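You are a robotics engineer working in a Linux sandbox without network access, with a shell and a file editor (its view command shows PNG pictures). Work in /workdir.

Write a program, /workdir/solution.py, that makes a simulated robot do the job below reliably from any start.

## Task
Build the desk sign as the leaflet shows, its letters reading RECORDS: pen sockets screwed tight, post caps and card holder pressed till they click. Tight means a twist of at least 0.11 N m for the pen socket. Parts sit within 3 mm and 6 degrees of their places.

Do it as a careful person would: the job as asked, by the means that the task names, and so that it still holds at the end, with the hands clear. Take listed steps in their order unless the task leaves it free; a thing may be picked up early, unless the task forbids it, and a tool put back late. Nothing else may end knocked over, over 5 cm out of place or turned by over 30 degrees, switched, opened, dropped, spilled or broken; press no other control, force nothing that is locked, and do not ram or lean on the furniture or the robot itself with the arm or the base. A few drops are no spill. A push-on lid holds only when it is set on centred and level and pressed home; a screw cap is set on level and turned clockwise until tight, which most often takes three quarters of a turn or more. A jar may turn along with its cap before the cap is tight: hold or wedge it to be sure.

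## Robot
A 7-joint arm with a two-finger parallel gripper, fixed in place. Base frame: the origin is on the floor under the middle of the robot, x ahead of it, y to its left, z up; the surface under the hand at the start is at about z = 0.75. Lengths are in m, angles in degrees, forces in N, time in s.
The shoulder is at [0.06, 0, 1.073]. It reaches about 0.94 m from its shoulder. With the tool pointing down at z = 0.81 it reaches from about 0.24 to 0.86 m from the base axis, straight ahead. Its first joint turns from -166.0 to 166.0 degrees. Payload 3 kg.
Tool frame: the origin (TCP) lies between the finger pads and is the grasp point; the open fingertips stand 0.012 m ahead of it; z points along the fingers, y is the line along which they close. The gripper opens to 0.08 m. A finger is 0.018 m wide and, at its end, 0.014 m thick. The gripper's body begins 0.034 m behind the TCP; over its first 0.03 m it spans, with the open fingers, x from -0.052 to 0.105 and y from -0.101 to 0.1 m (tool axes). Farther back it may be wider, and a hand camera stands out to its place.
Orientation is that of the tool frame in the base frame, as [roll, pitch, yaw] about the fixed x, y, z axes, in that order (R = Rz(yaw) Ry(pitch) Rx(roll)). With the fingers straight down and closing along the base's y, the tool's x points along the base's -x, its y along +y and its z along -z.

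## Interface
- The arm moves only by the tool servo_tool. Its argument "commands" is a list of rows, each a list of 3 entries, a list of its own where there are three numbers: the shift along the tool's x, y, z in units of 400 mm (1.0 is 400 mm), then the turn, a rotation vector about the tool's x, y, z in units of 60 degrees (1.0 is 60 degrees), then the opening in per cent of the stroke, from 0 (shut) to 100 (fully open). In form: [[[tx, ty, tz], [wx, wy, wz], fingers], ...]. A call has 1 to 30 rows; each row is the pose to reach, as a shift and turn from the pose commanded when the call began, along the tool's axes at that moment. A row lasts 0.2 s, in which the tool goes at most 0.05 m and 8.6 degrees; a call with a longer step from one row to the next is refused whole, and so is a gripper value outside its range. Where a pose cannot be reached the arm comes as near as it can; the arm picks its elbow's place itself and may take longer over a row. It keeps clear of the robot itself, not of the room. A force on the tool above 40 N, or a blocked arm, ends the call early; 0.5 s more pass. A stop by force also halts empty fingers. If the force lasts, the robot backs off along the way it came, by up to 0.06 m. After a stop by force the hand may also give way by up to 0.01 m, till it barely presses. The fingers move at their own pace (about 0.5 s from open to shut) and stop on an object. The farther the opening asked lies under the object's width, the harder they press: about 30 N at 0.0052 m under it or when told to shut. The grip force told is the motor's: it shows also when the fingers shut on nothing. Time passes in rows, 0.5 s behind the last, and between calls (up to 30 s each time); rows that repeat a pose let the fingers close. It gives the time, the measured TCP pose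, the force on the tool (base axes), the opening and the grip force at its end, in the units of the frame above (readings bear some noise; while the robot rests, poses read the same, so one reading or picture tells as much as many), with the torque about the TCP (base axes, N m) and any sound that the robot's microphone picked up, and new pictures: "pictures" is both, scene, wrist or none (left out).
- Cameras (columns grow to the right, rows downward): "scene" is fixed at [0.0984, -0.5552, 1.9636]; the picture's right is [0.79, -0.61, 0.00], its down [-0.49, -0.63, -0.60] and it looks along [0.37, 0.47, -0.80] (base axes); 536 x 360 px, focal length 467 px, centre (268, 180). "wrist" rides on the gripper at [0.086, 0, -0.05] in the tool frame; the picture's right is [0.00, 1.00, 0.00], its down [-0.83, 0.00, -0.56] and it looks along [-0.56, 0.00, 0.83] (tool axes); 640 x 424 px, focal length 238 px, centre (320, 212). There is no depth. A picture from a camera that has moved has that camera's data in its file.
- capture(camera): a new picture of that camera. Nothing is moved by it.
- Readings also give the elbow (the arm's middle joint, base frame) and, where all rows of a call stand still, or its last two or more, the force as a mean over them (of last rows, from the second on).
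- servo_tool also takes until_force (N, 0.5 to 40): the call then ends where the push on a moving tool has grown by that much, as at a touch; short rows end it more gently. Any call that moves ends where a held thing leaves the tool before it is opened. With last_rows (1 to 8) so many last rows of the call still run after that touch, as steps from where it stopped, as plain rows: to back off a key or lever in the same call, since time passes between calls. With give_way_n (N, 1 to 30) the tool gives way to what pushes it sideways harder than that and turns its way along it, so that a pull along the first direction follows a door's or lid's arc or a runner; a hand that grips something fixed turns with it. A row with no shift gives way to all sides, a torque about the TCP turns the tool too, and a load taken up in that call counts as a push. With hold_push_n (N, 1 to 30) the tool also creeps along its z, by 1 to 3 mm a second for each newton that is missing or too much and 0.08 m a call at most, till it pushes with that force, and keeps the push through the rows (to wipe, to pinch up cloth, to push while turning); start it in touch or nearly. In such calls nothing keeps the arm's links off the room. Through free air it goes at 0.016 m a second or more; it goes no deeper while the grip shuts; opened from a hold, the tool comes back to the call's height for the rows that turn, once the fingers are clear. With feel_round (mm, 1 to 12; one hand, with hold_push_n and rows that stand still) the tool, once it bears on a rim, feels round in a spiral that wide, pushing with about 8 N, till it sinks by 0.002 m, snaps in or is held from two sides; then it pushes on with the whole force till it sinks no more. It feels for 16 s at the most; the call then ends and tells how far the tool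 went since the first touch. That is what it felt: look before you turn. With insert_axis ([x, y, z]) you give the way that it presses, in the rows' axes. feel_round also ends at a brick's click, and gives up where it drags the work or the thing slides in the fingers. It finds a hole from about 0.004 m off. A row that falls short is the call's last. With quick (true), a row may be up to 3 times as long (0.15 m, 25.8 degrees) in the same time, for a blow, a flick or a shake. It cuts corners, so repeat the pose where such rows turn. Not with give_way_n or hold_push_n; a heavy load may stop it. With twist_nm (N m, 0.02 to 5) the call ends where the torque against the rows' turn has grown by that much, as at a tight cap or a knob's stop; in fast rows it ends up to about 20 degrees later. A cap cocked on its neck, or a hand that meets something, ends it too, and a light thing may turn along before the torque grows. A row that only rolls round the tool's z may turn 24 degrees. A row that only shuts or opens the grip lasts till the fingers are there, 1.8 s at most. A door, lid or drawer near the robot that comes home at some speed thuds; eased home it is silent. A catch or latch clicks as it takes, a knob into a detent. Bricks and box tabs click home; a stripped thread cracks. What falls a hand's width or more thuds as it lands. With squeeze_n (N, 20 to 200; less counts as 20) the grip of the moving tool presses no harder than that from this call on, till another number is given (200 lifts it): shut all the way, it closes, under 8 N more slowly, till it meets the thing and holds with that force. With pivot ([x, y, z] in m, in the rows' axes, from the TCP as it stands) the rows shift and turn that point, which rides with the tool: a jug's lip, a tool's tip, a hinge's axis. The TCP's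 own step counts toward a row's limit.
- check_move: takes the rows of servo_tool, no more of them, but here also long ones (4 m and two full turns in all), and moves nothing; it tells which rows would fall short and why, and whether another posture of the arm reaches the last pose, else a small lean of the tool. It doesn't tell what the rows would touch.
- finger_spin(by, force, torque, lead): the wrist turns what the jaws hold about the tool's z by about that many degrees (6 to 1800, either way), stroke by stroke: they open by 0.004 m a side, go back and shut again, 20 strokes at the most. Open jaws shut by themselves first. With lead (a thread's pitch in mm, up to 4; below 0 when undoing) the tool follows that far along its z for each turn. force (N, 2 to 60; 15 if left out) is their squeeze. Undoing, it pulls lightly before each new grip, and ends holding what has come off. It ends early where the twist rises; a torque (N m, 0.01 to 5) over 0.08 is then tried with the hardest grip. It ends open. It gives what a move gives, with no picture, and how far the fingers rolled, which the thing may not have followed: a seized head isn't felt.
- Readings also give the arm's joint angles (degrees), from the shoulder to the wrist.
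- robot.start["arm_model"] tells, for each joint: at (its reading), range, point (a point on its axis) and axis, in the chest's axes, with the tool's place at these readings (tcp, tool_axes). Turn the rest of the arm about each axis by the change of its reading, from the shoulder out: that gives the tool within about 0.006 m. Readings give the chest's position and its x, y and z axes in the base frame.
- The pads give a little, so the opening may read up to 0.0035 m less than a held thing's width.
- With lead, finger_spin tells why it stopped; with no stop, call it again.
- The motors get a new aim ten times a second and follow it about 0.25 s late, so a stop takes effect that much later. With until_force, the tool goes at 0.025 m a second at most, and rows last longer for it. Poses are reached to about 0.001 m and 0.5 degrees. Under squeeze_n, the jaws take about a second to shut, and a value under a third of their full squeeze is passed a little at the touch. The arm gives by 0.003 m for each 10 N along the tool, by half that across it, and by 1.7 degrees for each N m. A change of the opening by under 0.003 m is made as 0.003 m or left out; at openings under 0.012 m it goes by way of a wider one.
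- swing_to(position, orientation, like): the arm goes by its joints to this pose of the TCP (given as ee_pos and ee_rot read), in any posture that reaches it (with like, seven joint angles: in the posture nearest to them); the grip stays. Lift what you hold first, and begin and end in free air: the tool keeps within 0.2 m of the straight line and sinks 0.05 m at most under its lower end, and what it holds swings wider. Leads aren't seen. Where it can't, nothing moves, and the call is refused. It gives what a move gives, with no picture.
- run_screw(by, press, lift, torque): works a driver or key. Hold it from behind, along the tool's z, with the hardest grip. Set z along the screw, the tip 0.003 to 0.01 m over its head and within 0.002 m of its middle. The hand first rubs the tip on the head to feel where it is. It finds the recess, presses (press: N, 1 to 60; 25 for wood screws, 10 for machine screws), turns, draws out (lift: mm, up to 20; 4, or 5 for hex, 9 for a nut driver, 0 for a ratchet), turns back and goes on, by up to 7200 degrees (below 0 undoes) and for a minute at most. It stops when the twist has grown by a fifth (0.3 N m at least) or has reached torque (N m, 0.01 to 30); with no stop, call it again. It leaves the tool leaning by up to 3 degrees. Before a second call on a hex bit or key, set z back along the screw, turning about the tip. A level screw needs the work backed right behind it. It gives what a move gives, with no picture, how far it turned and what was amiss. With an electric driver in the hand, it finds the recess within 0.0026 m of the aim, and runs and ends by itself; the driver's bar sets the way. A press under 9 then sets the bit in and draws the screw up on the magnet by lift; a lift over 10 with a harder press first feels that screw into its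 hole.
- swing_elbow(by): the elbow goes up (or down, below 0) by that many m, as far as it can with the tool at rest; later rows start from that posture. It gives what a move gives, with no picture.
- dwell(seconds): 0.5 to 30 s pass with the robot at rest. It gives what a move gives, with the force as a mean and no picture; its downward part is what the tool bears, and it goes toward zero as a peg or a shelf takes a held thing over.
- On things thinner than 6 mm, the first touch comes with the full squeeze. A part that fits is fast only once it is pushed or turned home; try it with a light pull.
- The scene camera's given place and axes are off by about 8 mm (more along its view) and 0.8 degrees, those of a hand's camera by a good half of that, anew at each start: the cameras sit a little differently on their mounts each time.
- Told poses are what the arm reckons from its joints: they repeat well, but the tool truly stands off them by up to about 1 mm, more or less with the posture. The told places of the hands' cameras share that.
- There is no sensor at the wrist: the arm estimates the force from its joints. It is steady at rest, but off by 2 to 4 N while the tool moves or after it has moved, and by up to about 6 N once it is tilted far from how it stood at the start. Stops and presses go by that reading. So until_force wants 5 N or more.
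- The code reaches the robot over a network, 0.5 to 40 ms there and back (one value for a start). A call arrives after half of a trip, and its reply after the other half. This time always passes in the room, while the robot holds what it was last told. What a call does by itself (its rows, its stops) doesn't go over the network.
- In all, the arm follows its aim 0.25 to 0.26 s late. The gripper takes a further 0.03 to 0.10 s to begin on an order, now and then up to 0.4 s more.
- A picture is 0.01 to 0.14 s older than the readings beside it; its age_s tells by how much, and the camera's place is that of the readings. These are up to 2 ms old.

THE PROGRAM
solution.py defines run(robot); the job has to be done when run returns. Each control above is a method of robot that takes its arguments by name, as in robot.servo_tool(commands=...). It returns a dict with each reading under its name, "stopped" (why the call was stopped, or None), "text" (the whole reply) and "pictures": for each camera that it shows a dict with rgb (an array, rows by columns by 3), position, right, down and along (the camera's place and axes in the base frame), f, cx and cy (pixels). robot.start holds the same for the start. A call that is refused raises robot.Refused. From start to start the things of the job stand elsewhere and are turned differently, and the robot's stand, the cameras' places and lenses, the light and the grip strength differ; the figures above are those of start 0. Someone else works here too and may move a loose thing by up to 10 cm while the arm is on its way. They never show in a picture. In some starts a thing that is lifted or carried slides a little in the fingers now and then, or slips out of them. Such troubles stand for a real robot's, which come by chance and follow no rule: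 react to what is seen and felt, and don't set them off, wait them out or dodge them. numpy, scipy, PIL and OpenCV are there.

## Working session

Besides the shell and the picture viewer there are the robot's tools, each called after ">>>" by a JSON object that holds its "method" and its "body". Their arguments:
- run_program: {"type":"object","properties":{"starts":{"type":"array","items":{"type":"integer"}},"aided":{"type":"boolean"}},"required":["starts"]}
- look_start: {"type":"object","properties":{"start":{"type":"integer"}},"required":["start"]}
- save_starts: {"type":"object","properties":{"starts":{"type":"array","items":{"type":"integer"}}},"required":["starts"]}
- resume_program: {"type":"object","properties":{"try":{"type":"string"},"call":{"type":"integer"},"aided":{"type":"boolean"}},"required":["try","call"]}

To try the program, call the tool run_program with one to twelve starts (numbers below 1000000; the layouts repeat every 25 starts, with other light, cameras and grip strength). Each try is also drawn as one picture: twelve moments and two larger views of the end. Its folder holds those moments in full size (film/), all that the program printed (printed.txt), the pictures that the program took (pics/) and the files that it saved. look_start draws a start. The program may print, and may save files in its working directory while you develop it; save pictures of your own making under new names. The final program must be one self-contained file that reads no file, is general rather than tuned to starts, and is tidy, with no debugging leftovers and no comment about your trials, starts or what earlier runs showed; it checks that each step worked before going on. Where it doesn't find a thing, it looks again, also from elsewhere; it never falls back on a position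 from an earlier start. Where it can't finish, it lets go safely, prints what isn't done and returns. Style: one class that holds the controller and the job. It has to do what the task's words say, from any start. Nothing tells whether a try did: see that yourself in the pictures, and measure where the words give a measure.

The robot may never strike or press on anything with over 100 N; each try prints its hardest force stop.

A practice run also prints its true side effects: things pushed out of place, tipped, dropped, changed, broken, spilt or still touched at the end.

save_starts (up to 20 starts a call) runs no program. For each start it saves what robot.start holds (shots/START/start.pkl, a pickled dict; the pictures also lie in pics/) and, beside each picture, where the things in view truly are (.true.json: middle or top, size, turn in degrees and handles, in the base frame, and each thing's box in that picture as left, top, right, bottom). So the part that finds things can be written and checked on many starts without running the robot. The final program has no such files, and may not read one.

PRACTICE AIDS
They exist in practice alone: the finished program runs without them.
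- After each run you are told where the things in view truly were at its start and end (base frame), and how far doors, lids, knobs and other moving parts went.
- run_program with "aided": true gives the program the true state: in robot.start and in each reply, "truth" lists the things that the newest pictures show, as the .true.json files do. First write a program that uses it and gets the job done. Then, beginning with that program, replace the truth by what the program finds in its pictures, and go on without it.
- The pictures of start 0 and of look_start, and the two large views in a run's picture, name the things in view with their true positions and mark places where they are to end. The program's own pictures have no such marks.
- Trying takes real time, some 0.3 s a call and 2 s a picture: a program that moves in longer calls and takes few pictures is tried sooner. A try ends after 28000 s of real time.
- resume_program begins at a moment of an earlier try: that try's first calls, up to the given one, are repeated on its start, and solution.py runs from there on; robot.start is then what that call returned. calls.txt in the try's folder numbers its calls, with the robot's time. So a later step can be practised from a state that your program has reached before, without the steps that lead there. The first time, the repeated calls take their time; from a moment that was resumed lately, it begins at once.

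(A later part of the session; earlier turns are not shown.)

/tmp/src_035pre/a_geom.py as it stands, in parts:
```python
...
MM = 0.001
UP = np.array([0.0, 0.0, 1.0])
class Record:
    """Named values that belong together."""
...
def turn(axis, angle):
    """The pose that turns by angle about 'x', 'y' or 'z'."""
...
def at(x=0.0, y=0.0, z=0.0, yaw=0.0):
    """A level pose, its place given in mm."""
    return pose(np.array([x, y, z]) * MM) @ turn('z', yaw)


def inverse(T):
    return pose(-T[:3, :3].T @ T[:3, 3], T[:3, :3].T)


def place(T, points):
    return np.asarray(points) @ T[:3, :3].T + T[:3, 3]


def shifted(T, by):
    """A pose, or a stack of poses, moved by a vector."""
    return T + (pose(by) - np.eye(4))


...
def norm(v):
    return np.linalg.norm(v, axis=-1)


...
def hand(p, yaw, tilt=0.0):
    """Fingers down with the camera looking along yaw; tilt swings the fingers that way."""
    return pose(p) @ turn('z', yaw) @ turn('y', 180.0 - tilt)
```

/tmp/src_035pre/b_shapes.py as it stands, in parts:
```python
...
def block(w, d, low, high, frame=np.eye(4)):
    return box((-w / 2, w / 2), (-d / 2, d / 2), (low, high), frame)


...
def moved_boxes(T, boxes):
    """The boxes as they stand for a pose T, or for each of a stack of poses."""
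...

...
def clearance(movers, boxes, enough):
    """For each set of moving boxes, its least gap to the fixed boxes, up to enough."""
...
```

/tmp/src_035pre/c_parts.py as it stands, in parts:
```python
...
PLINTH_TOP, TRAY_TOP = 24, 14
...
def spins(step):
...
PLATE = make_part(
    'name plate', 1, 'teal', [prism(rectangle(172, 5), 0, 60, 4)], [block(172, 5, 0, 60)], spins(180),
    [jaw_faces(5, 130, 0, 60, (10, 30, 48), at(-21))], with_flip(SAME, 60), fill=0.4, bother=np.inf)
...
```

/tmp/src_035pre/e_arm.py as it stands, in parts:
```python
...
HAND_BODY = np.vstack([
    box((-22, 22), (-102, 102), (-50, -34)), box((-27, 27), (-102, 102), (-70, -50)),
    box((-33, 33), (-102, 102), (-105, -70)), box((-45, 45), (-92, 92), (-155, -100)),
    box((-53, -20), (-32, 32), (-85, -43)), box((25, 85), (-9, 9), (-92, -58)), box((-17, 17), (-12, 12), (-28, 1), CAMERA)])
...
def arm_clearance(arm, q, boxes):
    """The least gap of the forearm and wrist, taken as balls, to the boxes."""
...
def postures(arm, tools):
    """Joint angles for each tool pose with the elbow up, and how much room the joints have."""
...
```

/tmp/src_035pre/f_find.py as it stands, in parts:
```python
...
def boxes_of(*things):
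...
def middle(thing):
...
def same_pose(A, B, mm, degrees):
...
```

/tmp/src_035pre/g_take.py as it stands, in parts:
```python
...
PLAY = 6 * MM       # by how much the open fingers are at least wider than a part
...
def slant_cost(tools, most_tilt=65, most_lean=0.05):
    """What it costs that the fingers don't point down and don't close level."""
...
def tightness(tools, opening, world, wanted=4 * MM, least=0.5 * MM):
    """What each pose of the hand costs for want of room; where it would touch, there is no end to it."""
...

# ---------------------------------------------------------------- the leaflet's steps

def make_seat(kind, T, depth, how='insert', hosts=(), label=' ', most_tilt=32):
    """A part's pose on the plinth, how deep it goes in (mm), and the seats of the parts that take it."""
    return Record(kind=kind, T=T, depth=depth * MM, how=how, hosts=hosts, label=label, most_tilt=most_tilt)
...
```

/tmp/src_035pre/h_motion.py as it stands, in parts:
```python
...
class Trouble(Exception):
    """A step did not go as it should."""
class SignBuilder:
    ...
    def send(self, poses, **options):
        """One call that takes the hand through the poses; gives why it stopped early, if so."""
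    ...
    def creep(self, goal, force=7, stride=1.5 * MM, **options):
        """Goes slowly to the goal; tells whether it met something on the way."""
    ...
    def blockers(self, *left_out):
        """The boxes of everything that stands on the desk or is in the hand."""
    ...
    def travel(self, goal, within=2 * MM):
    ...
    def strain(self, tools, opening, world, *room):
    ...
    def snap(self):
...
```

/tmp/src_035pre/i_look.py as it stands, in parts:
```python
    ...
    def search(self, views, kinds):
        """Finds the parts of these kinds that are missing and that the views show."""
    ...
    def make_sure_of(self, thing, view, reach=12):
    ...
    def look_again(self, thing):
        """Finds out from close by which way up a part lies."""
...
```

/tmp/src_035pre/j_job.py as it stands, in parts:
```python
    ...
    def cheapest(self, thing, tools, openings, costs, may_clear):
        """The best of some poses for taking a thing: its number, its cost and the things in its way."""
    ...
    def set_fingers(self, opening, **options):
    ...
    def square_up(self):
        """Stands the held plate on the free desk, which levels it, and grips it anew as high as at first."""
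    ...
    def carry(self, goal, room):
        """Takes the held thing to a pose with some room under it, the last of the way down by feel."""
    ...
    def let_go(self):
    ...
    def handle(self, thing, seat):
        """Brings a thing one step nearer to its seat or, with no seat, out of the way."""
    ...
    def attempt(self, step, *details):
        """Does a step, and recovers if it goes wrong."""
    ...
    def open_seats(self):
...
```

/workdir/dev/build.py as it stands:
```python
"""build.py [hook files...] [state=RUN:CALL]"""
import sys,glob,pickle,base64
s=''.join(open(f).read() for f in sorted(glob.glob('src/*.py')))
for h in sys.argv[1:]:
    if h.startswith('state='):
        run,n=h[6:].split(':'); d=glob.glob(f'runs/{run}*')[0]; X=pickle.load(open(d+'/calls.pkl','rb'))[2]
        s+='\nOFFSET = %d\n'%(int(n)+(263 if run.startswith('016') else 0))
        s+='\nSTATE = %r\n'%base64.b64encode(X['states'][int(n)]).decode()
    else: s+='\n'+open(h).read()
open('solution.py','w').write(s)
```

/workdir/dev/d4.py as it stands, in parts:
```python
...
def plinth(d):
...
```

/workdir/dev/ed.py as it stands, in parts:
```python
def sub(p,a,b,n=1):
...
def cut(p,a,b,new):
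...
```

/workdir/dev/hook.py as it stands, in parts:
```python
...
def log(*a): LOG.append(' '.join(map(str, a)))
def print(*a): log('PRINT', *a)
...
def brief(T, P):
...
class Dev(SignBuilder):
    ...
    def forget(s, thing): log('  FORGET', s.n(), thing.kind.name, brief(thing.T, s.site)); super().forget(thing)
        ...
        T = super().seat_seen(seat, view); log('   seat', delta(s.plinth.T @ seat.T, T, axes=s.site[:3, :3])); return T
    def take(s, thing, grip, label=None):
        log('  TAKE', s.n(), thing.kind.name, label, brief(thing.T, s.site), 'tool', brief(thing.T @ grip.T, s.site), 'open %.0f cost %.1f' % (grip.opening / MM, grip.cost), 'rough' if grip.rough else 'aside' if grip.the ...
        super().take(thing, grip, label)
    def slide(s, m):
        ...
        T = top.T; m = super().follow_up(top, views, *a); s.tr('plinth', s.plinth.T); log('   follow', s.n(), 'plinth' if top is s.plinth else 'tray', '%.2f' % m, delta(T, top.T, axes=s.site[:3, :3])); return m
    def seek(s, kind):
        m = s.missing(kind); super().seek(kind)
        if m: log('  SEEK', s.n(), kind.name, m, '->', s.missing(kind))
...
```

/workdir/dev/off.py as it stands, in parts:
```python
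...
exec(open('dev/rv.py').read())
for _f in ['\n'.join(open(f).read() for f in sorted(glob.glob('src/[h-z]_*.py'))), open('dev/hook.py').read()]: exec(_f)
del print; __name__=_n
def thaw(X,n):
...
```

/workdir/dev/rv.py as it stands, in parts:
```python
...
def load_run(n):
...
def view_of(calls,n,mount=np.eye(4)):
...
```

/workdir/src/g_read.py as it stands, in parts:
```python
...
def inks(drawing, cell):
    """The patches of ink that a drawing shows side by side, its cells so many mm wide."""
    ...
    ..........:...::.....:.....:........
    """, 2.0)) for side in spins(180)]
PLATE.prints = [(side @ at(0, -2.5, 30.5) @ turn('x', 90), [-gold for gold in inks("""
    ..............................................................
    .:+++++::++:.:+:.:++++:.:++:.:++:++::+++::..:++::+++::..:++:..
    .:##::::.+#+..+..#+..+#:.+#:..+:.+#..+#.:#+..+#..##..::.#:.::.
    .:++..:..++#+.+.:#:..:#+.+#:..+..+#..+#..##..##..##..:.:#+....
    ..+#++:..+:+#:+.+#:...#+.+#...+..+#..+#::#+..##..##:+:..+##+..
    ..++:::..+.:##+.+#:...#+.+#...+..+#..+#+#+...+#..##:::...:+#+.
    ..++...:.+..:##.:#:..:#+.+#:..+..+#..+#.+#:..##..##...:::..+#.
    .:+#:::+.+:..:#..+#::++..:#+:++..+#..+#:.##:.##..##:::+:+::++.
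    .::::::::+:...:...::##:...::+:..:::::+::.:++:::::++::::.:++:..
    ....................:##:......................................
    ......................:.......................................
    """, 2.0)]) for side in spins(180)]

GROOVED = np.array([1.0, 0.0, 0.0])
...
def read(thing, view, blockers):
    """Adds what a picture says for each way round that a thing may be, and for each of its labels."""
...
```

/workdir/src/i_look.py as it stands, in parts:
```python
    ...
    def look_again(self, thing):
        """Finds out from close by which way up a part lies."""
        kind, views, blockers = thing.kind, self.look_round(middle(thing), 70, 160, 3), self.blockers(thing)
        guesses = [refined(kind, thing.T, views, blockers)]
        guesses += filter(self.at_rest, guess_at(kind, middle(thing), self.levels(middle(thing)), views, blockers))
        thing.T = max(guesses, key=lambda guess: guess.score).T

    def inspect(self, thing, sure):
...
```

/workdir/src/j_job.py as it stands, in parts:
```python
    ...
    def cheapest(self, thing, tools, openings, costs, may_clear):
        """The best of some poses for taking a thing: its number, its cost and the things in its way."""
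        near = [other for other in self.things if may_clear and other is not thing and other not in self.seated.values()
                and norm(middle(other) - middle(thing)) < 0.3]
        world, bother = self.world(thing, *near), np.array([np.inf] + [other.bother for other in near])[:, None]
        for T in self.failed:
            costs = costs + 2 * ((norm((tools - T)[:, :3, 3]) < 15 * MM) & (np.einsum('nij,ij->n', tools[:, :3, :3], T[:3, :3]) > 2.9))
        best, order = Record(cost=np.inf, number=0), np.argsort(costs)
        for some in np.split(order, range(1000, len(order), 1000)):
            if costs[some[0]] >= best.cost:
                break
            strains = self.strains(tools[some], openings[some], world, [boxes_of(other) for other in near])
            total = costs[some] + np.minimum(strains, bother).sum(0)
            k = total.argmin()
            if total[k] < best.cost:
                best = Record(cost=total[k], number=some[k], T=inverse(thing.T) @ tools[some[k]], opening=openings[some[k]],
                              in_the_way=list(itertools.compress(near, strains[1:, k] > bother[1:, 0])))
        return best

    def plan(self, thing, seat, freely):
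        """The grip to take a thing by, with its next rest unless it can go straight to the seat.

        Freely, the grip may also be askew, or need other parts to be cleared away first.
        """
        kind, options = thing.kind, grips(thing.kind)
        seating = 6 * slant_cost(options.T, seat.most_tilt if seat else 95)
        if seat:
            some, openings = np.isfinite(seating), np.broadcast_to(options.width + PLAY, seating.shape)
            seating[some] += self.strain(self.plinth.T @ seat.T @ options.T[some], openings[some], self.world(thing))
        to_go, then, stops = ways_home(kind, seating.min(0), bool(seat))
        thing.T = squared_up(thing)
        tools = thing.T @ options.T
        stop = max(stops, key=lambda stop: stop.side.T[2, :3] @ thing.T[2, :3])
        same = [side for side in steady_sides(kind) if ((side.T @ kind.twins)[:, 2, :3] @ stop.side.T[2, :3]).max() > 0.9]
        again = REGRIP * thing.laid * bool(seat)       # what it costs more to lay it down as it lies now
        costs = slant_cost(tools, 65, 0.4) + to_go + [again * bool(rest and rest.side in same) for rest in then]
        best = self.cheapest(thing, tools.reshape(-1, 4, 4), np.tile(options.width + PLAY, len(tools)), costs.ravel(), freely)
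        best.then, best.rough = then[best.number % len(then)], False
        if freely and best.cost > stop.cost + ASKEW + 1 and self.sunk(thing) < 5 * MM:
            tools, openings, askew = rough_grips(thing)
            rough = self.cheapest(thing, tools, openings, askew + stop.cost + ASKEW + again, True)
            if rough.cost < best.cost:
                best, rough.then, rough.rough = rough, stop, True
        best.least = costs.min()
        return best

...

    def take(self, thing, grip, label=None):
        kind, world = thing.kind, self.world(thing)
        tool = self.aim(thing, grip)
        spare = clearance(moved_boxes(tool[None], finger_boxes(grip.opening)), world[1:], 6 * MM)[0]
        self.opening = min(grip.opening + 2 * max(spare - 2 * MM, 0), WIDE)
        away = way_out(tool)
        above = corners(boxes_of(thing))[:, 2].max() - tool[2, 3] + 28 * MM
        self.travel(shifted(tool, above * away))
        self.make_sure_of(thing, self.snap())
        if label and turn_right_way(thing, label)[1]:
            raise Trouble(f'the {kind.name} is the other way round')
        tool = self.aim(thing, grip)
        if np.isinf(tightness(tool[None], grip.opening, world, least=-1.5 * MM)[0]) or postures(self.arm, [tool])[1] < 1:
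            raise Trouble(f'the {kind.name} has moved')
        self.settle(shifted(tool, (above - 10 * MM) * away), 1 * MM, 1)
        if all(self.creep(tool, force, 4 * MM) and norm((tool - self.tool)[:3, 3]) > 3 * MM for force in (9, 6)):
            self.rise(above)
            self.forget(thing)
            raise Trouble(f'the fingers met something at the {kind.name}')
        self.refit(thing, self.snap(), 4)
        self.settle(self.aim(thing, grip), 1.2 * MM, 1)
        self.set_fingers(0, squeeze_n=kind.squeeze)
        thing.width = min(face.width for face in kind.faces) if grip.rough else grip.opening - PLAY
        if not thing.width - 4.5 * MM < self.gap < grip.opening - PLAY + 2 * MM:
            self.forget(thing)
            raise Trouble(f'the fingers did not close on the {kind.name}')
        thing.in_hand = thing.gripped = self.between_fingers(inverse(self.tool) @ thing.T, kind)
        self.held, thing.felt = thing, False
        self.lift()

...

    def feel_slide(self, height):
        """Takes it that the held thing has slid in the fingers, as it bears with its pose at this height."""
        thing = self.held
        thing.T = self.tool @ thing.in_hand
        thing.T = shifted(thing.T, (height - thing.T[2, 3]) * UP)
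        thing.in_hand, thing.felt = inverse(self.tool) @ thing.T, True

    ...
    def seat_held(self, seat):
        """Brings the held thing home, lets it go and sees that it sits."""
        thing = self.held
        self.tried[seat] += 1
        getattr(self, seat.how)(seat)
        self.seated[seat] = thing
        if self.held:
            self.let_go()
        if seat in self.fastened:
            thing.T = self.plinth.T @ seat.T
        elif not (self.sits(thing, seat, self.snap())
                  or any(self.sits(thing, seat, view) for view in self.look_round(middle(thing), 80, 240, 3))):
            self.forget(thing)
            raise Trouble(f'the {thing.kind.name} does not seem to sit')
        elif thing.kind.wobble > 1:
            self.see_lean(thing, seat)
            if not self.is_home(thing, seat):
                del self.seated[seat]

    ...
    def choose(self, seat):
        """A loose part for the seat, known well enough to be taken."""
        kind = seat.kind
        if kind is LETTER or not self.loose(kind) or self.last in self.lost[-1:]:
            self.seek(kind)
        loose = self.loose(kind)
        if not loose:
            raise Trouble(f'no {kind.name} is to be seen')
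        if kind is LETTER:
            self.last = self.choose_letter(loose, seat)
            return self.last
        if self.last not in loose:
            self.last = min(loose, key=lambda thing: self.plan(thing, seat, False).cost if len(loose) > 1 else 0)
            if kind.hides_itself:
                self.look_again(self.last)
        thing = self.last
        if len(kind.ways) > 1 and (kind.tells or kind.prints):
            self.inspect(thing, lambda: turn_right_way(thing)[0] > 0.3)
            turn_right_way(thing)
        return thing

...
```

View /workdir/v/a.png

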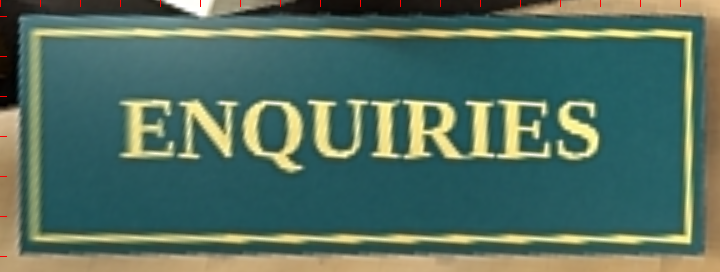

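```bash
cd /workdir; cat dev/ed.py; cat > /tmp/e1.py <<'EOF'
exec(open('dev/ed.py').read())
sub('src/g_read.py','''    """, 2.0)) for side in spins(180)]
''','''    """, 2.0)) for side in spins(180)]
PLATE.prints = [(side @ at(0, -2.5, 30.5) @ turn('x', 90), [-gold for gold in inks("""
    ..............................................................
    .:+++++::++:.:+:.:++++:.:++:.:++:++::+++::..:++::+++::..:++:..
    .:##::::.+#+..+..#+..+#:.+#:..+:.+#..+#.:#+..+#..##..::.#:.::.
    .:++..:..++#+.+.:#:..:#+.+#:..+..+#..+#..##..##..##..:.:#+....
    ..+#++:..+:+#:+.+#:...#+.+#...+..+#..+#::#+..##..##:+:..+##+..
    ..++:::..+.:##+.+#:...#+.+#...+..+#..+#+#+...+#..##:::...:+#+.
    ..++...:.+..:##.:#:..:#+.+#:..+..+#..+#.+#:..##..##...:::..+#.
    .:+#:::+.+:..:#..+#::++..:#+:++..+#..+#:.##:.##..##:::+:+::++.
    .::::::::+:...:...::##:...::+:..:::::+::.:++:::::++::::.:++:..
    ....................:##:......................................
    """ + """......................:.......................................
    """, 2.0)]) for side in spins(180)]
'''.replace('''    """ + """''','    '))
EOF
python /tmp/e1.py; grep -n -A14 "^PLATE.prints" src/g_read.py
cat > dev/t62.py <<'EOF'
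exec(open('dev/off.py').read())
import sys
for run in sorted(os.listdir('runs')):
    if run[:3] not in sys.argv[1:]: continue
    start,calls,X=load_run(run)
    n=min(X['states']); B=thaw(X,n); P=[t for t in B.things if t.kind is PLATE]
    if not P: print(run,'none'); continue
    P=P[0]; P.evidence=P.evidence*0; bl=B.blockers(P)
    for k in range(1,n):
        if 'wrist' in calls[k-1][2]['pictures'] and k>12:
            v=view_of(calls,k,X['mount']); read(P,v,bl)
    print(run,P.evidence.ravel().round(2),flush=True)
start,calls,X=load_run('034_start125'); B=thaw(X,296)
for P in [t for t in B.lost if t.kind is PLATE][1:]:
    P.evidence=P.evidence*0
    for k in range(277,286):
        if 'wrist' in calls[k-1][2]['pictures']:
            read(P,view_of(calls,k,X['mount']),B.blockers()); print(k,P.evidence.ravel().round(2))
EOF
OMP_NUM_THREADS=1 python dev/t62.py 033 034
```

```text
def sub(p,a,b,n=1):
    p=_f(p); s=open(p).read(); assert a in s,(p,a); open(p,'w').write(s.replace(a,b) if n==0 else s.replace(a,b,n))
def cut(p,a,b,new):
    p=_f(p); s=open(p).read(); i=s.index(a); j=s.index(b,i) if b else len(s); open(p,'w').write(s[:i]+new+s[j:])
def _f(p):
    import glob
    return glob.glob(f'/workdir/src/{p}_*.py')[0] if len(p)==1 else '/workdir/'+p
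62:PLATE.prints = [(side @ at(0, -2.5, 30.5) @ turn('x', 90), [-gold for gold in inks("""
63-    ..............................................................
64-    .:+++++::++:.:+:.:++++:.:++:.:++:++::+++::..:++::+++::..:++:..
65-    .:##::::.+#+..+..#+..+#:.+#:..+:.+#..+#.:#+..+#..##..::.#:.::.
66-    .:++..:..++#+.+.:#:..:#+.+#:..+..+#..+#..##..##..##..:.:#+....
67-    ..+#++:..+:+#:+.+#:...#+.+#...+..+#..+#::#+..##..##:+:..+##+..
68-    ..++:::..+.:##+.+#:...#+.+#...+..+#..+#+#+...+#..##:::...:+#+.
69-    ..++...:.+..:##.:#:..:#+.+#:..+..+#..+#.+#:..##..##...:::..+#.
70-    .:+#:::+.+:..:#..+#::++..:#+:++..+#..+#:.##:.##..##:::+:+::++.
71-    .::::::::+:...:...::##:...::+:..:::::+::.:++:::::++::::.:++:..
72-    ....................:##:......................................
73-    ......................:.......................................
74-    """, 2.0)]) for side in spins(180)]
75-
76-GROOVED = np.array([1.0, 0.0, 0.0])
033_start100 [ 0.58 -0.48]
033_start101 [ 0.39 -0.38]
033_start102 [ 0.79 -0.46]
033_start103 [ 0.76 -0.41]
033_start104 [ 0.63 -0.36]
033_start105 [ 0.75 -0.47]
033_start106 [ 0.79 -0.48]
033_start95 [ 0.65 -0.39]
033_start96 [ 0.69 -0.38]
033_start97 [ 0.63 -0.37]
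033_start98 [ 0.94 -0.5 ]
033_start99 [ 0.81 -0.41]
034_start107 [ 0.77 -0.5 ]
034_start108 [ 0.91 -0.52]
034_start109 [ 0.6  -0.48]
034_start111 [ 0.78 -0.39]
034_start113 [ 0.6  -0.37]
034_start114 [ 0.49 -0.49]
034_start115 [ 0.68 -0.39]
034_start116 [ 0.58 -0.36]
034_start117 [ 0.67 -0.48]
034_start118 [ 0.44 -0.25]
034_start125 [ 0.78 -0.48]
034_start150 [ 0.93 -0.49]
280 [-0.37 -0.42]
282 [-0.76 -0.82]
285 [-1.18 -1.19]
280 [ 0.47 -0.42]
282 [ 1.   -0.84]
285 [ 1.34 -1.26]
280 [ 0.47 -0.42]
282 [ 1.03 -0.84]
285 [ 1.37 -1.26]
```

```bash
cd /workdir; cat > /tmp/e2.py <<'EOF'
exec(open('dev/ed.py').read())
sub('src/g_take.py','''

# ---------------------------------------------------------------- the leaflet's steps
''','''

# A plate that lies flat is taken by its long edges and laid so that its top edge overhangs the plinth.
# From there one finger tips it up from below, about its bottom edge, till both can close on its faces.

def tipped(angle):
    """The plate's pose, from its upright one, when it is tipped forward by an angle."""
    return at(0, -2.5) @ turn('x', angle) @ at(0, 2.5)


def plate_grip(height):
    return at(-21, 0, height) @ turn('y', 180)


EDGE_GRIPS = np.array([at(x, 0, 30) @ turn('x', 90) @ twin @ at(z=-10.7) for x in (0, -15, 15, -30, 30) for twin in spins(180)])
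LEDGES = np.array([at(-112.5, y, PLINTH_TOP, -90) for y in range(-40, 41, 10)]
                  + [at(x, -32.5, PLINTH_TOP) for x in range(-70, 0, 20)]) @ tipped(90)
TIP_OPENING = 45 * MM
TIPPINGS = tipped(-90) @ np.array([
    [tipped(90 - 70 * share) @ at(0, -2.5, 60) @ turn('x', 28 * (1 - share ** 1.5) - 90 + 70 * share)
     @ at(0, TIP_OPENING / 2 / MM) @ twin @ plate_grip(0) for share in np.linspace(0, 1, 28)] for twin in spins(180)])


# ---------------------------------------------------------------- the leaflet's steps
''')
sub('j','''    def feel_slide(self, height):''','''    def tipping_costs(self, plate, poses):
        """What it costs to tip the plate up from each of these poses, with the camera to either side."""
        tools = poses[:, None, None] @ TIPPINGS[:, ::9]
        costs = self.strain(tools.reshape(-1, 4, 4), TIP_OPENING, self.world(plate), 6 * MM, 1.5 * MM)
        return costs.reshape(tools.shape[:3]).max(2)

    def lay_on_ledge(self, plate):
        """Takes the flat plate by its edges to where it can best be tipped up."""
        ledges, world = self.plinth.T @ LEDGES, self.world(plate)
        costs = self.tipping_costs(plate, ledges).min(1)
        costs[clearance(moved_boxes(shifted(ledges, 8 * MM * UP), PLATE.boxes), world, 5 * MM) < 5 * MM] = np.inf
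        goal, tools, opening = ledges[costs.argmin()], plate.T @ EDGE_GRIPS, np.full(len(EDGE_GRIPS), PLATE.size[2] + PLAY)
        costs = costs.min() + np.abs(EDGE_GRIPS[:, 0, 3]) / 0.01 + slant_cost(tools, 45, 0.4)
        costs += self.strain(shifted(goal @ EDGE_GRIPS, 3 * MM * UP), opening, world)
        grip = self.cheapest(plate, tools, opening, costs, True)
        if np.isinf(grip.cost):
            self.forget(plate)
            raise Trouble(f'there is no room to stand the {PLATE.name} up')
        if grip.in_the_way:
            self.handle(grip.in_the_way[0], None)
            return
        grip.rough = False
        self.take(plate, grip, squeeze=20)
        self.carry(shifted(goal, 14 * MM * UP), 14 * MM)
        self.creep(shifted(goal, -3 * MM * UP) @ inverse(plate.in_hand), 6, 1 * MM)
        self.let_go()
        plate.T = goal
        self.make_sure_of(plate, self.snap())

    def stand_up(self, plate):
        """Brings a plate that lies flat one step nearer to being upright in the hand."""
        plate.T = max(plate.T @ PLATE.twins, key=lambda T: T[2, 1])
        costs = self.tipping_costs(plate, plate.T[None])[0]
        if np.isinf(costs.min()):
            self.lay_on_ledge(plate)
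            return
        path, self.opening = plate.T @ TIPPINGS[costs.argmin()], TIP_OPENING
        beside = shifted(path[0], 10 * MM * plate.T[:3, 2])
        self.travel(shifted(beside, 30 * MM * UP), 1 * MM)
        if not (self.creep(beside, 12, 3 * MM) or self.creep(path[0], 12) or self.send(path, until_force=12)):
            self.set_fingers(0, squeeze_n=PLATE.squeeze)
        if not 1.5 * MM < self.gap < 7 * MM:
            self.forget(plate)
            raise Trouble(f'the {PLATE.name} did not tip up')
        plate.width, plate.in_hand, plate.gripped = 5 * MM, inverse(plate_grip(56.5)), inverse(plate_grip(34))
        self.held = plate
        self.square_up()

    def feel_slide(self, height):''')
sub('j','''    def take(self, thing, grip, label=None):''','''    def take(self, thing, grip, label=None, squeeze=None):''')
sub('j','''self.set_fingers(0, squeeze_n=kind.squeeze)''','''self.set_fingers(0, squeeze_n=squeeze or kind.squeeze)''')
sub('j','''            self.seated[seat] = thing
        else:
            self.handle(thing, seat)''','''            self.seated[seat] = thing
        elif lies_flat(thing):
            self.stand_up(thing)
        else:
            self.handle(thing, seat)''')
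sub('j','''            if kind.hides_itself:
                self.look_again(self.last)''','''            if kind.hides_itself or lies_flat(self.last):
                self.look_again(self.last)''')
sub('src/g_take.py','''def tipped(angle):''','''def lies_flat(thing):
    return thing.kind is PLATE and abs(thing.T[2, 1]) > 0.7


def tipped(angle):''')
sub('i','''        thing.T = max(guesses, key=lambda guess: guess.score).T
''','''        thing.T, thing.evidence = max(guesses, key=lambda guess: guess.score).T, 0 * thing.evidence
        for view in views:
            read(thing, view, blockers)
''')
sub('dev/hook.py','''    def take(s, thing, grip, label=None):''','''    def take(s, thing, grip, label=None, **k):''')
sub('dev/hook.py','''super().take(thing, grip, label)''','''super().take(thing, grip, label, **k)''')
sub('dev/hook.py',''''aside' if grip.then else''',''''aside' if getattr(grip, 'then', 1) else''')
sub('dev/hook.py','''    def seek(s, kind):''','''    def stand_up(s, plate): log('  STANDUP', s.n(), brief(plate.T, s.plinth.T), plate.evidence.ravel().round(1)); super().stand_up(plate)
    def seek(s, kind):''')
EOF
python /tmp/e2.py
cat > dev/t63.py <<'EOF'
exec(open('dev/off.py').read())
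import re
np.set_printoptions(linewidth=200)
seen=set()
for run in sorted(os.listdir('runs'))[::-1]:
    if run[:3] not in ('031','032','033','034'): continue
    L=int(run.split('start')[1])%25
    if L in seen: continue
    m=re.search(r'STEP #(\d+) 4 name',open(f'runs/{run}/log.txt').read())
    if not m: continue
    seen.add(L); start,calls,X=load_run(run); B=thaw(X,int(m[1])); P=[t for t in B.things if t.kind is PLATE][0]
    c=B.tipping_costs(P,B.plinth.T@LEDGES)
    print(L,run,' '.join('%4.1f'%x for x in c.min(1)),flush=True)
EOF
OMP_NUM_THREADS=1 python dev/t63.py
```

```text
0 034_start150  inf  inf  inf  inf  inf  inf  inf  inf  inf  inf  inf  inf  inf
18 034_start118  2.8  2.8  2.8  2.8  2.8  2.8  2.8  2.8  2.8  inf  inf  inf  inf
17 034_start117  2.8  2.8  2.8  2.8  2.8  2.8  2.8  2.8  2.8  inf  inf  inf  inf
16 034_start116  inf  inf  inf  inf  inf  inf  inf  inf  inf  inf  inf  inf  inf
15 034_start115  inf  inf  inf  inf  inf  inf  inf  inf  inf  inf  inf  inf  inf
14 034_start114  2.8  2.8  inf  inf  inf  inf  inf  inf  inf  inf  inf  inf  inf
13 034_start113  2.8  2.8  inf  inf  inf  inf  inf  inf  inf  inf  inf  inf  inf
11 034_start111  2.8  inf  inf  inf  inf  inf  inf  inf  inf  inf  inf  inf  inf
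9 034_start109  2.8  2.8  2.8  2.8  2.8  2.8  2.8  2.8  2.8  inf  inf  inf  inf
8 034_start108  2.8  2.8  2.8  2.8  2.8  2.8  2.8  2.8  4.7  inf  inf  inf  inf
7 034_start107  inf  inf  inf  inf  inf  inf  inf  inf  inf  inf  inf  inf  inf
24 033_start99  4.7  4.7  4.7  4.7  4.5  2.8  4.7  4.7  4.7  inf  inf  inf  inf
23 033_start98  inf  inf  inf  inf  inf  inf  inf  inf  inf  inf  inf  inf  inf
22 033_start97  inf  inf  inf  inf  2.8  2.8  inf  inf  inf  inf  inf  inf  inf
21 033_start96  2.8  2.8  inf  inf  inf  inf  inf  inf  inf  inf  inf  inf  inf
20 033_start95  2.8  2.8  2.8  2.8  2.8  inf  inf  inf  inf  inf  inf  inf  inf
6 033_start106  2.8  2.8  2.8  2.8  2.8  2.8  2.8  2.8  4.2  inf  inf  inf  inf
5 033_start105  inf  inf  inf  inf  inf  inf  inf  inf  inf  inf  inf  inf  inf
4 033_start104  inf  inf  inf  inf  inf  inf  inf  inf  inf  inf  inf  inf  inf
3 033_start103  inf  inf  inf  inf  inf  inf  inf  inf  inf  inf  inf  inf  inf
2 033_start102  inf  inf  inf  inf  inf  2.8  inf  inf  inf  inf  inf  inf  inf
1 033_start101  2.8  2.8  inf  inf  inf  inf  inf  inf  inf  inf  inf  inf  inf
12 032_start112  2.8  2.8  inf  inf  inf  inf  inf  inf  inf  inf  inf  inf  inf
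19 031_start94  2.8  2.8  2.8  2.8  2.8  2.8  2.8  2.8  inf  inf  inf  inf  inf
10 031_start110  2.8  2.8  inf  inf  inf  inf  inf  inf  inf  inf  inf  inf  inf
```

```bash
cd /workdir; cat > dev/t64.py <<'EOF'
exec(open('dev/off.py').read())
import re
np.set_printoptions(linewidth=220)
seen=set()
for run in sorted(os.listdir('runs'))[::-1]:
    if run[:3] not in ('031','032','033','034'): continue
    L=int(run.split('start')[1])%25
    if L in seen: continue
    m=re.search(r'STEP #(\d+) 4 name',open(f'runs/{run}/log.txt').read())
    if not m: continue
    seen.add(L); start,calls,X=load_run(run); B=thaw(X,int(m[1])); P=[t for t in B.things if t.kind is PLATE][0]
    loose=[t for t in B.things if t not in B.seated.values()]
    out=[]
    for k in (0,4,9,12):
        tools=(B.plinth.T@LEDGES[k]@TIPPINGS[:,::9]); T=tools.reshape(-1,4,4)
        t0=tightness(T,TIP_OPENING,B.world(*loose),6*MM,1.5*MM).reshape(2,-1).max(1)
        q,room=postures(B.arm,T); ac=arm_clearance(B.arm,q,B.world(*loose)).reshape(2,-1).min(1)
        out.append('t%s j%s a%s'%(np.minimum(t0,99).round().astype(int),room.reshape(2,-1).min(1).round().astype(int),(ac/MM).round().astype(int)))
    print(L,'r%.2f'%norm(B.plinth.T[:2,3]),' | '.join(out),flush=True)
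EOF
OMP_NUM_THREADS=1 python dev/t64.py
```

```text
0 r0.64 t[3 3] j[27 23] a[108 110] | t[3 3] j[30 26] a[ 96 109] | t[0 0] j[-26 -29] a[107 108] | t[0 0] j[-30 -31] a[110 113]
18 r0.63 t[3 3] j[24 21] a[108 110] | t[3 3] j[28 24] a[ 96 109] | t[0 0] j[-31 -32] a[113 115] | t[0 0] j[-32 -31] a[115 115]
17 r0.64 t[3 3] j[26 23] a[108 110] | t[3 3] j[30 26] a[ 96 109] | t[0 0] j[-26 -29] a[107 109] | t[0 0] j[-30 -31] a[110 113]
16 r0.60 t[3 3] j[22 18] a[108 110] | t[3 3] j[25 22] a[ 96 109] | t[0 0] j[-34 -36] a[109 113] | t[0 0] j[-36 -36] a[115 115]
15 r0.65 t[3 3] j[25 21] a[108 110] | t[3 3] j[28 24] a[ 96 109] | t[0 0] j[-31 -31] a[114 115] | t[0 0] j[-30 -29] a[115 115]
14 r0.63 t[3 3] j[25 21] a[108 110] | t[3 3] j[29 25] a[ 96 109] | t[0 0] j[-30 -31] a[109 112] | t[0 0] j[-32 -32] a[114 115]
13 r0.63 t[3 3] j[24 21] a[108 110] | t[3 3] j[28 24] a[ 96 109] | t[0 0] j[-31 -32] a[113 115] | t[0 0] j[-32 -31] a[115 115]
11 r0.58 t[3 3] j[21 18] a[108 110] | t[3 3] j[24 21] a[ 96 109] | t[0 0] j[-35 -37] a[108 111] | t[0 0] j[-38 -38] a[113 115]
9 r0.58 t[3 3] j[21 18] a[108 110] | t[3 3] j[24 21] a[ 96 109] | t[0 0] j[-35 -37] a[109 112] | t[0 0] j[-38 -38] a[113 115]
8 r0.59 t[3 3] j[19 16] a[108 110] | t[3 3] j[23 19] a[ 96 109] | t[0 0] j[-38 -38] a[114 115] | t[0 0] j[-37 -35] a[115 115]
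7 r0.58 t[3 3] j[21 18] a[108 110] | t[3 3] j[24 21] a[ 96 109] | t[0 0] j[-35 -37] a[109 112] | t[0 0] j[-38 -38] a[113 115]
24 r0.63 t[3 3] j[26 22] a[108 110] | t[3 3] j[30 26] a[ 96 109] | t[0 0] j[-29 -30] a[112 115] | t[0 0] j[-30 -30] a[115 115]
23 r0.59 t[3 3] j[21 18] a[108 110] | t[3 3] j[25 21] a[ 96 109] | t[0 0] j[-35 -34] a[114 115] | t[0 0] j[-33 -30] a[115 115]
22 r0.59 t[3 3] j[22 18] a[108 110] | t[3 3] j[25 21] a[ 96 109] | t[0 0] j[-33 -36] a[107 110] | t[0 0] j[-36 -38] a[111 115]
21 r0.63 t[3 3] j[26 23] a[108 110] | t[3 3] j[30 26] a[ 96 109] | t[0 0] j[-26 -29] a[106 108] | t[0 0] j[-30 -32] a[109 112]
20 r0.59 t[3 3] j[21 18] a[108 110] | t[3 3] j[24 21] a[ 96 109] | t[0 0] j[-35 -37] a[109 113] | t[0 0] j[-37 -38] a[115 115]
6 r0.59 t[3 3] j[22 19] a[108 110] | t[3 3] j[26 22] a[ 96 109] | t[0 0] j[-31 -34] a[106 108] | t[0 0] j[-35 -37] a[109 113]
5 r0.69 t[3 3] j[29 25] a[108 110] | t[3 3] j[34 29] a[ 96 109] | t[0 0] j[-26 -26] a[113 115] | t[0 0] j[-26 -26] a[115 115]
4 r0.58 t[3 3] j[21 17] a[108 110] | t[3 3] j[24 21] a[ 96 109] | t[0 0] j[-35 -37] a[109 112] | t[0 0] j[-38 -38] a[114 115]
3 r0.58 t[3 3] j[20 17] a[108 110] | t[3 3] j[24 20] a[ 96 109] | t[0 0] j[-37 -38] a[112 115] | t[0 0] j[-38 -38] a[115 115]
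2 r0.66 t[3 3] j[25 21] a[108 110] | t[3 3] j[26 25] a[ 96 109] | t[0 0] j[-30 -28] a[114 115] | t[0 0] j[-28 -25] a[115 115]
1 r0.58 t[3 3] j[21 18] a[108 110] | t[3 3] j[24 21] a[ 96 109] | t[0 0] j[-35 -37] a[109 112] | t[0 0] j[-38 -38] a[114 115]
12 r0.68 t[3 3] j[29 25] a[108 110] | t[3 3] j[34 29] a[ 96 109] | t[0 0] j[-26 -26] a[113 115] | t[0 0] j[-26 -26] a[115 115]
19 r0.64 t[3 3] j[24 20] a[108 110] | t[3 3] j[28 24] a[ 96 109] | t[0 0] j[-32 -32] a[114 115] | t[0 0] j[-31 -30] a[115 115]
10 r0.65 t[3 3] j[24 20] a[108 110] | t[3 3] j[26 24] a[ 96 109] | t[0 0] j[-31 -30] a[114 115] | t[0 0] j[-29 -26] a[115 115]
```

```bash
cd /workdir; cat > /tmp/e3.py <<'EOF'
exec(open('dev/ed.py').read())
cut('src/g_take.py','EDGE_GRIPS = ','''

# ---------------------------------------------------------------- the leaflet's steps''','''EDGE_GRIPS = np.array([at(x, 0, 30) @ turn('x', 90) @ twin @ at(z=-10.7) for x in (0, -15, 15, -30, 30) for twin in spins(180)])
LEDGE = at(-112.5, -30, PLINTH_TOP, -90) @ tipped(90)
TIP_OPENING = 45 * MM
TIPPING = np.array([tipped(-70 * share) @ at(0, -2.5, 60) @ turn('x', 28 * (1 - share ** 1.5) - 90 + 70 * share)
                    @ at(0, TIP_OPENING / 2 / MM) @ turn('z', 180) @ plate_grip(0) for share in np.linspace(0, 1, 28)])
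TIPPING_ROOM = np.vstack([block(172, 45, -25, 95), *moved_boxes(shifted(TIPPING[::9], 8 * MM * UP), HAND_BODY)])
''')
cut('j','    def tipping_costs(','    def feel_slide(','''    def lay_on_ledge(self, plate, ledge):
        """Takes the flat plate by its edges to where it can be tipped up."""
        tools, opening = plate.T @ EDGE_GRIPS, np.full(len(EDGE_GRIPS), PLATE.size[2] + PLAY)
        grip = self.cheapest(plate, tools, opening, np.abs(EDGE_GRIPS[:, 0, 3]) / 0.01 + slant_cost(tools, 45, 0.4), True)
        if np.isinf(grip.cost):
            self.forget(plate)
            raise Trouble(f'there is no room to take the {PLATE.name}')
        if grip.in_the_way:
            self.handle(grip.in_the_way[0], None)
            return
        self.take(plate, grip, squeeze=20)
        self.carry(shifted(ledge, 14 * MM * UP), 14 * MM)
        self.creep(shifted(ledge, -3 * MM * UP) @ inverse(plate.in_hand), 6, 1 * MM)
        self.let_go()
        plate.T = ledge
        self.make_sure_of(plate, self.snap())

    def tip_up(self, plate):
        """Tips the plate up from where it overhangs, and takes it by its faces."""
        path, self.opening = plate.T @ TIPPING, TIP_OPENING
        beside = shifted(path[0], 10 * MM * plate.T[:3, 2])
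        self.travel(shifted(beside, 30 * MM * UP), 1 * MM)
        if not (self.creep(beside, 12, 3 * MM) or self.creep(path[0], 12) or self.send(path, until_force=12)):
            self.set_fingers(0, squeeze_n=PLATE.squeeze)
        if not 1.5 * MM < self.gap < 7 * MM:
            self.forget(plate)
            raise Trouble(f'the {PLATE.name} did not tip up')
        plate.width, plate.in_hand, plate.gripped = 5 * MM, inverse(plate_grip(56.5)), inverse(plate_grip(34))
        self.held = plate
        self.square_up()

    def stand_up(self, plate):
        """Brings a plate that lies flat one step nearer to being upright in the hand."""
        ledge, plate.T = self.plinth.T @ LEDGE, max(plate.T @ PLATE.twins, key=lambda T: T[2, 1])
        in_the_way = [other for other in self.things if other not in (plate, *self.seated.values())
                      and clearance(moved_boxes(ledge[None], TIPPING_ROOM), boxes_of(other), 5 * MM)[0] < 5 * MM]
        if in_the_way:
            self.handle(in_the_way[0], None)
        elif same_pose(plate.T, ledge, 4, 3):
            self.tip_up(plate)
        else:
            self.lay_on_ledge(plate, ledge)

''')
sub('j',"best = Record(cost=total[k], number=some[k], T=inverse(thing.T) @ tools[some[k]], opening=openings[some[k]],\n                              in_the_way=",
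 "best = Record(cost=total[k], number=some[k], T=inverse(thing.T) @ tools[some[k]], opening=openings[some[k]],\n                              rough=False, in_the_way=")
sub('j',"best.then, best.rough = then[best.number % len(then)], False","best.then = then[best.number % len(then)]")
EOF
python /tmp/e3.py
cat > dev/t63.py <<'EOF'
exec(open('dev/off.py').read())
import re
np.set_printoptions(linewidth=200,precision=1,suppress=True)
for T in LEDGE@TIPPING[::9]: print(brief(T,np.eye(4)))
print(brief(LEDGE,np.eye(4)),[brief(LEDGE@g,np.eye(4)) for g in EDGE_GRIPS[:2]])
seen=set()
for run in sorted(os.listdir('runs'))[::-1]:
    if run[:3] not in ('031','032','033','034'): continue
    L=int(run.split('start')[1])%25
    if L in seen: continue
    m=re.search(r'STEP #(\d+) 4 name',open(f'runs/{run}/log.txt').read())
    if not m: continue
    seen.add(L); start,calls,X=load_run(run); B=thaw(X,int(m[1])); P=[t for t in B.things if t.kind is PLATE][0]
    ledge=B.plinth.T@LEDGE
    way=[o for o in B.things if o not in (P,*B.seated.values()) and clearance(moved_boxes(ledge[None],TIPPING_ROOM),boxes_of(o),5*MM)[0]<5*MM]
    c=B.strain(np.vstack([ledge@TIPPING[::9],shifted(ledge@TIPPING[:1],10*MM*ledge[:3,2])]),TIP_OPENING,B.world(P,*way),6*MM,1.5*MM)
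    e=B.strain(shifted(ledge@EDGE_GRIPS,3*MM*UP),0.066,B.world(P,*way))
    print(L,run,c,e,[(o.kind.name,(place(inverse(B.plinth.T),middle(o))[:2]/MM).round().tolist()) for o in way],flush=True)
EOF
OMP_NUM_THREADS=1 python dev/t63.py
```

```text
(-155.1 -51.0 34.6 | -152.0 0.0 -90.0)
(-149.3 -51.0 56.4 | -157.4 0.0 -90.0)
(-134.2 -51.0 72.6 | -167.2 0.0 -90.0)
(-113.0 -51.0 80.4 | -180.0 0.0 -90.0)
(-115.0 -30.0 26.5 | 90.0 0.0 -90.0) ['(-145.0 -30.0 37.2 | 180.0 0.0 -90.0)', '(-145.0 -30.0 37.2 | -180.0 0.0 90.0)']
0 034_start150 [2.8 0.  0.  0.  inf] [0. 0. 0. 0. 0. 0. 0. 0. 0. 0.] [('letter', [-267.0, -5.0]), ('letter', [-236.0, -70.0]), ('post cap', [-219.0, 30.0])]
18 034_start118 [2.8 0.  0.  0.  inf] [0.  0.  0.  0.  0.  0.  0.  0.  0.1 0.1] [('letter', [-236.0, -69.0])]
17 034_start117 [2.8 0.  0.  0.  inf] [0. 0. 0. 0. 0. 0. 0. 0. 0. 0.] []
16 034_start116 [2.8 0.  0.  0.  inf] [0.1 0.1 0.  0.  0.1 0.1 0.  0.  0.2 0.2] [('post cap', [-213.0, 8.0]), ('letter', [-289.0, -38.0])]
15 034_start115 [2.8 0.  0.  0.  3.1] [0.  0.  0.  0.  0.  0.  0.  0.  0.1 0.1] [('letter', [-241.0, -75.0]), ('letter', [-272.0, -10.0]), ('post cap', [-220.0, -7.0])]
14 034_start114 [2.8 0.2 0.  0.  inf] [0. 0. 0. 0. 0. 0. 0. 0. 0. 0.] [('letter', [-297.0, -68.0]), ('post cap', [-203.0, -15.0])]
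13 034_start113 [2.8 0.2 0.  0.  inf] [0.  0.  0.  0.  0.  0.  0.  0.  0.1 0.1] [('letter', [-297.0, -68.0]), ('post cap', [-205.0, 67.0])]
11 034_start111 [2.8 0.  0.  0.  inf] [0.1 0.1 0.  0.  0.2 0.2 0.  0.  0.2 0.2] [('letter', [-266.0, -8.0])]
9 034_start109 [2.8 0.  0.  0.  inf] [0.1 0.1 0.  0.  0.2 0.2 0.  0.  0.2 0.2] [('letter', [-236.0, -70.0])]
8 034_start108 [2.8 0.  0.  0.  inf] [0.2 0.2 0.1 0.1 0.3 0.3 0.1 0.1 0.4 0.4] [('letter', [-298.0, -66.0]), ('post cap', [-211.0, 44.0])]
7 034_start107 [2.8 0.  0.  0.  inf] [0.1 0.1 0.  0.  0.2 0.2 0.  0.  0.2 0.2] [('letter', [-267.0, -6.0]), ('letter', [-296.0, -71.0])]
24 033_start99 [2.8 0.  0.  0.  inf] [0. 0. 0. 0. 0. 0. 0. 0. 0. 0.] [('letter', [-236.0, -70.0]), ('letter', [-296.0, -70.0]), ('post cap', [-220.0, -5.0])]
23 033_start98 [2.8 0.4 0.  0.  inf] [0.1 0.1 0.1 0.1 0.2 0.2 0.  0.  0.3 0.3] [('letter', [-235.0, -69.0]), ('post cap', [-211.0, -10.0])]
22 033_start97 [2.8 0.  0.  0.  4.3] [0.1 0.1 0.  0.  0.1 0.1 0.  0.  0.2 0.2] [('letter', [-271.0, -24.0])]
21 033_start96 [2.8 0.  0.  0.  inf] [0. 0. 0. 0. 0. 0. 0. 0. 0. 0.] [('letter', [-268.0, -7.0])]
20 033_start95 [2.8 0.  0.  0.  3.3] [0.1 0.1 0.  0.  0.2 0.2 0.  0.  0.2 0.2] [('post cap', [-225.0, 17.0]), ('post cap', [-217.0, 68.0])]
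6 033_start106 [2.8 0.  0.  0.  inf] [0.  0.  0.  0.  0.1 0.1 0.  0.  0.1 0.1] [('letter', [-236.0, -69.0]), ('post cap', [-214.0, 49.0])]
5 033_start105 [2.8 0.2 0.  0.  inf] [0. 0. 0. 0. 0. 0. 0. 0. 0. 0.] [('letter', [-236.0, -68.0])]
4 033_start104 [2.8 0.  0.  0.  2.8] [0.1 0.1 0.  0.  0.2 0.2 0.  0.  0.2 0.2] [('letter', [-257.0, -85.0]), ('letter', [-272.0, -15.0]), ('post cap', [-229.0, 45.0])]
3 033_start103 [2.8 0.  0.  0.  inf] [0.1 0.1 0.1 0.1 0.2 0.2 0.  0.  0.3 0.3] [('letter', [-265.0, -6.0]), ('letter', [-233.0, -71.0]), ('post cap', [-210.0, -19.0]), ('post cap', [-206.0, 36.0])]
2 033_start102 [2.8 0.  0.  0.  2.8] [0.  0.  0.  0.  0.  0.  0.  0.  0.1 0.1] [('letter', [-274.0, -14.0]), ('letter', [-244.0, -79.0])]
1 033_start101 [2.8 0.  0.  0.  inf] [0.1 0.1 0.  0.  0.2 0.2 0.  0.  0.2 0.2] [('letter', [-297.0, -70.0]), ('letter', [-267.0, -5.0])]
12 032_start112 [2.8 0.4 0.  0.  inf] [0. 0. 0. 0. 0. 0. 0. 0. 0. 0.] [('letter', [-296.0, -70.0])]
19 031_start94 [2.8 0.  0.  0.  inf] [0.  0.  0.  0.  0.  0.  0.  0.  0.1 0.1] [('letter', [-234.0, -73.0]), ('post cap', [-201.0, 44.0])]
10 031_start110 [2.8 0.3 0.  0.  inf] [0.  0.  0.  0.  0.  0.  0.  0.  0.1 0.1] [('post cap', [-202.0, 7.0])]
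```

```bash
cd /workdir; cat > /tmp/e4.py <<'EOF'
exec(open('dev/ed.py').read())
sub('src/g_take.py',"turn('z', 180) @ plate_grip(0) for","turn('z', 180) @ plate_grip(3) for")
sub('src/g_take.py',"np.vstack([block(172, 45, -25, 95), *moved_boxes(shifted(TIPPING[::9], 8 * MM * UP), HAND_BODY)])","np.vstack([block(172, 12, 0, 75), block(90, 30, -25, 95), *moved_boxes(TIPPING[::9], HAND_BODY)])")
sub('j',"""        beside = shifted(path[0], 10 * MM * plate.T[:3, 2])
        self.travel(shifted(beside, 30 * MM * UP), 1 * MM)
""","""        beside = shifted(path[0], 4 * MM * plate.T[:3, 2])
        self.travel(beside @ at(z=-25), 1 * MM)
""")
sub('j',"plate_grip(56.5)","plate_grip(59.5)")
sub('j',"boxes_of(other), 5 * MM)[0] < 5 * MM]\n        if in_the_way:","boxes_of(other), 9 * MM)[0] < 9 * MM]\n        if in_the_way:")
sub('dev/t63.py',"5*MM)[0]<5*MM","9*MM)[0]<9*MM")
sub('dev/t63.py',"10*MM*ledge[:3,2])","4*MM*ledge[:3,2]),shifted(ledge@TIPPING[:1],4*MM*ledge[:3,2])@at(z=-25)")
EOF
python /tmp/e4.py; OMP_NUM_THREADS=1 python dev/t63.py | cut -c1-60,100-220; python dev/build.py dev/hook.py state=034_start125:277
```

```text
(-156.5 -51.0 37.2 | -152.0 0.0 -90.0)
(-150.5 -51.0 59.2 | -157.4 0.0 -90.0)
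(-134.9 -51.0 75.5 | -167.2 0.0 -90.0)
(-113.0 -51.0 83.4 | -180.0 0.0 -90.0)
(-115.0 -30.0 26.5 | 90.0 0.0 -90.0) ['(-145.0 -30.0 37.2 | | -180.0 0.0 90.0)']
0 034_start150 [1.9 0.  0.  0.  2.  0. ] [0. 0. 0. 0. 0. 0. ), ('letter', [-236.0, -70.0]), ('post cap', [-219.0, 30.0])]
18 034_start118 [1.9 0.  0.  0.  2.  0. ] [0.  0.  0.  0.  036.0, -69.0])]
17 034_start117 [1.9 0.  0.  0.  2.1 0. ] [0. 0. 0. 0. 0. 0.
16 034_start116 [1.9 0.  0.  0.  2.  0. ] [0.1 0.1 0.  0.  0-213.0, 8.0]), ('letter', [-289.0, -38.0])]
15 034_start115 [1.9 0.  0.  0.  1.9 0. ] [0.  0.  0.  0.  041.0, -75.0]), ('letter', [-272.0, -10.0]), ('post cap', [-220.0, -7.0])]
14 034_start114 [1.9 0.  0.  0.  1.9 0. ] [0. 0. 0. 0. 0. 0.]), ('letter', [-297.0, -68.0]), ('post cap', [-203.0, -15.0])]
13 034_start113 [1.9 0.  0.  0.  1.9 0. ] [0.  0.  0.  0.  097.0, -68.0]), ('letter', [-267.0, -3.0]), ('post cap', [-205.0, 67.0])]
11 034_start111 [1.9 0.  0.  0.  2.2 0. ] [0.1 0.1 0.  0.  066.0, -8.0])]
9 034_start109 [1.9 0.  0.  0.  2.  0. ] [0.1 0.1 0.  0.  0.6.0, -70.0])]
8 034_start108 [1.9 0.  0.  0.  1.9 0. ] [0.2 0.2 0.1 0.1 0.8.0, -66.0]), ('post cap', [-211.0, 44.0])]
7 034_start107 [1.9 0.  0.  0.  2.  0. ] [0.1 0.1 0.  0.  0.7.0, -6.0]), ('letter', [-296.0, -71.0])]
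24 033_start99 [1.9 0.  0.  0.  2.1 0. ] [0. 0. 0. 0. 0. 0. ]), ('letter', [-296.0, -70.0]), ('post cap', [-220.0, -5.0])]
23 033_start98 [1.9 0.  0.  0.  2.2 0. ] [0.1 0.1 0.1 0.1 0.6.0, -4.0]), ('letter', [-235.0, -69.0]), ('post cap', [-211.0, -10.0])]
22 033_start97 [1.9 0.  0.  0.  1.9 0. ] [0.1 0.1 0.  0.  0.1.0, -24.0])]
21 033_start96 [1.9 0.  0.  0.  1.9 0. ] [0. 0. 0. 0. 0. 0. )]
20 033_start95 [1.9 0.  0.  0.  1.9 0. ] [0.1 0.1 0.  0.  0.225.0, 17.0])]
6 033_start106 [1.9 0.  0.  0.  2.  0. ] [0.  0.  0.  0.  0.6.0, -69.0]), ('post cap', [-214.0, 49.0])]
5 033_start105 [1.9 0.  0.  0.  2.  0. ] [0. 0. 0. 0. 0. 0. ), ('letter', [-236.0, -68.0])]
4 033_start104 [1.9 0.  0.  0.  1.9 0.1] [0.1 0.1 0.  0.  0.7.0, -85.0]), ('letter', [-272.0, -15.0])]
3 033_start103 [1.9 0.  0.  0.  3.1 0. ] [0.1 0.1 0.1 0.1 0.5.0, -6.0]), ('letter', [-233.0, -71.0]), ('post cap', [-210.0, -19.0]), ('post cap', [-206.0, 36.0])]
2 033_start102 [1.9 0.  0.  0.  1.9 0. ] [0.  0.  0.  0.  0.4.0, -14.0]), ('letter', [-244.0, -79.0])]
1 033_start101 [1.9 0.  0.  0.  1.9 0. ] [0.1 0.1 0.  0.  0.7.0, -70.0]), ('letter', [-267.0, -5.0])]
12 032_start112 [1.9 0.  0.  0.  2.  0. ] [0. 0. 0. 0. 0. 0.0]), ('letter', [-267.0, -5.0])]
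19 031_start94 [1.9 0.  0.  0.  2.7 0. ] [0.  0.  0.  0.  0.4.0, -73.0]), ('post cap', [-201.0, 44.0])]
10 031_start110 [1.9 0.  0.  0.  2.1 0. ] [0.  0.  0.  0.  065.0, -4.0]), ('post cap', [-202.0, 7.0])]
```

```bash
cd /workdir; cat > dev/x20.py <<'EOF'
def EXPERIMENT(B):
    for _ in range(10):
        seat = B.open_seats()[0]
        if seat.kind is not PLATE: break
        B.attempt(B.work_on, seat)
EOF
python dev/build.py dev/hook.py dev/x20.py state=034_start125:266; sed -n 262,268p runs/034_start125/calls.txt | cut -c1-150
```

```text
262 636.7 s servo_tool
263 638.0 s servo_tool
264 639.7 s servo_tool
265 640.8 s servo_tool
266 641.8 s servo_tool
267 644.6 s servo_tool
268 645.9 s servo_tool
```

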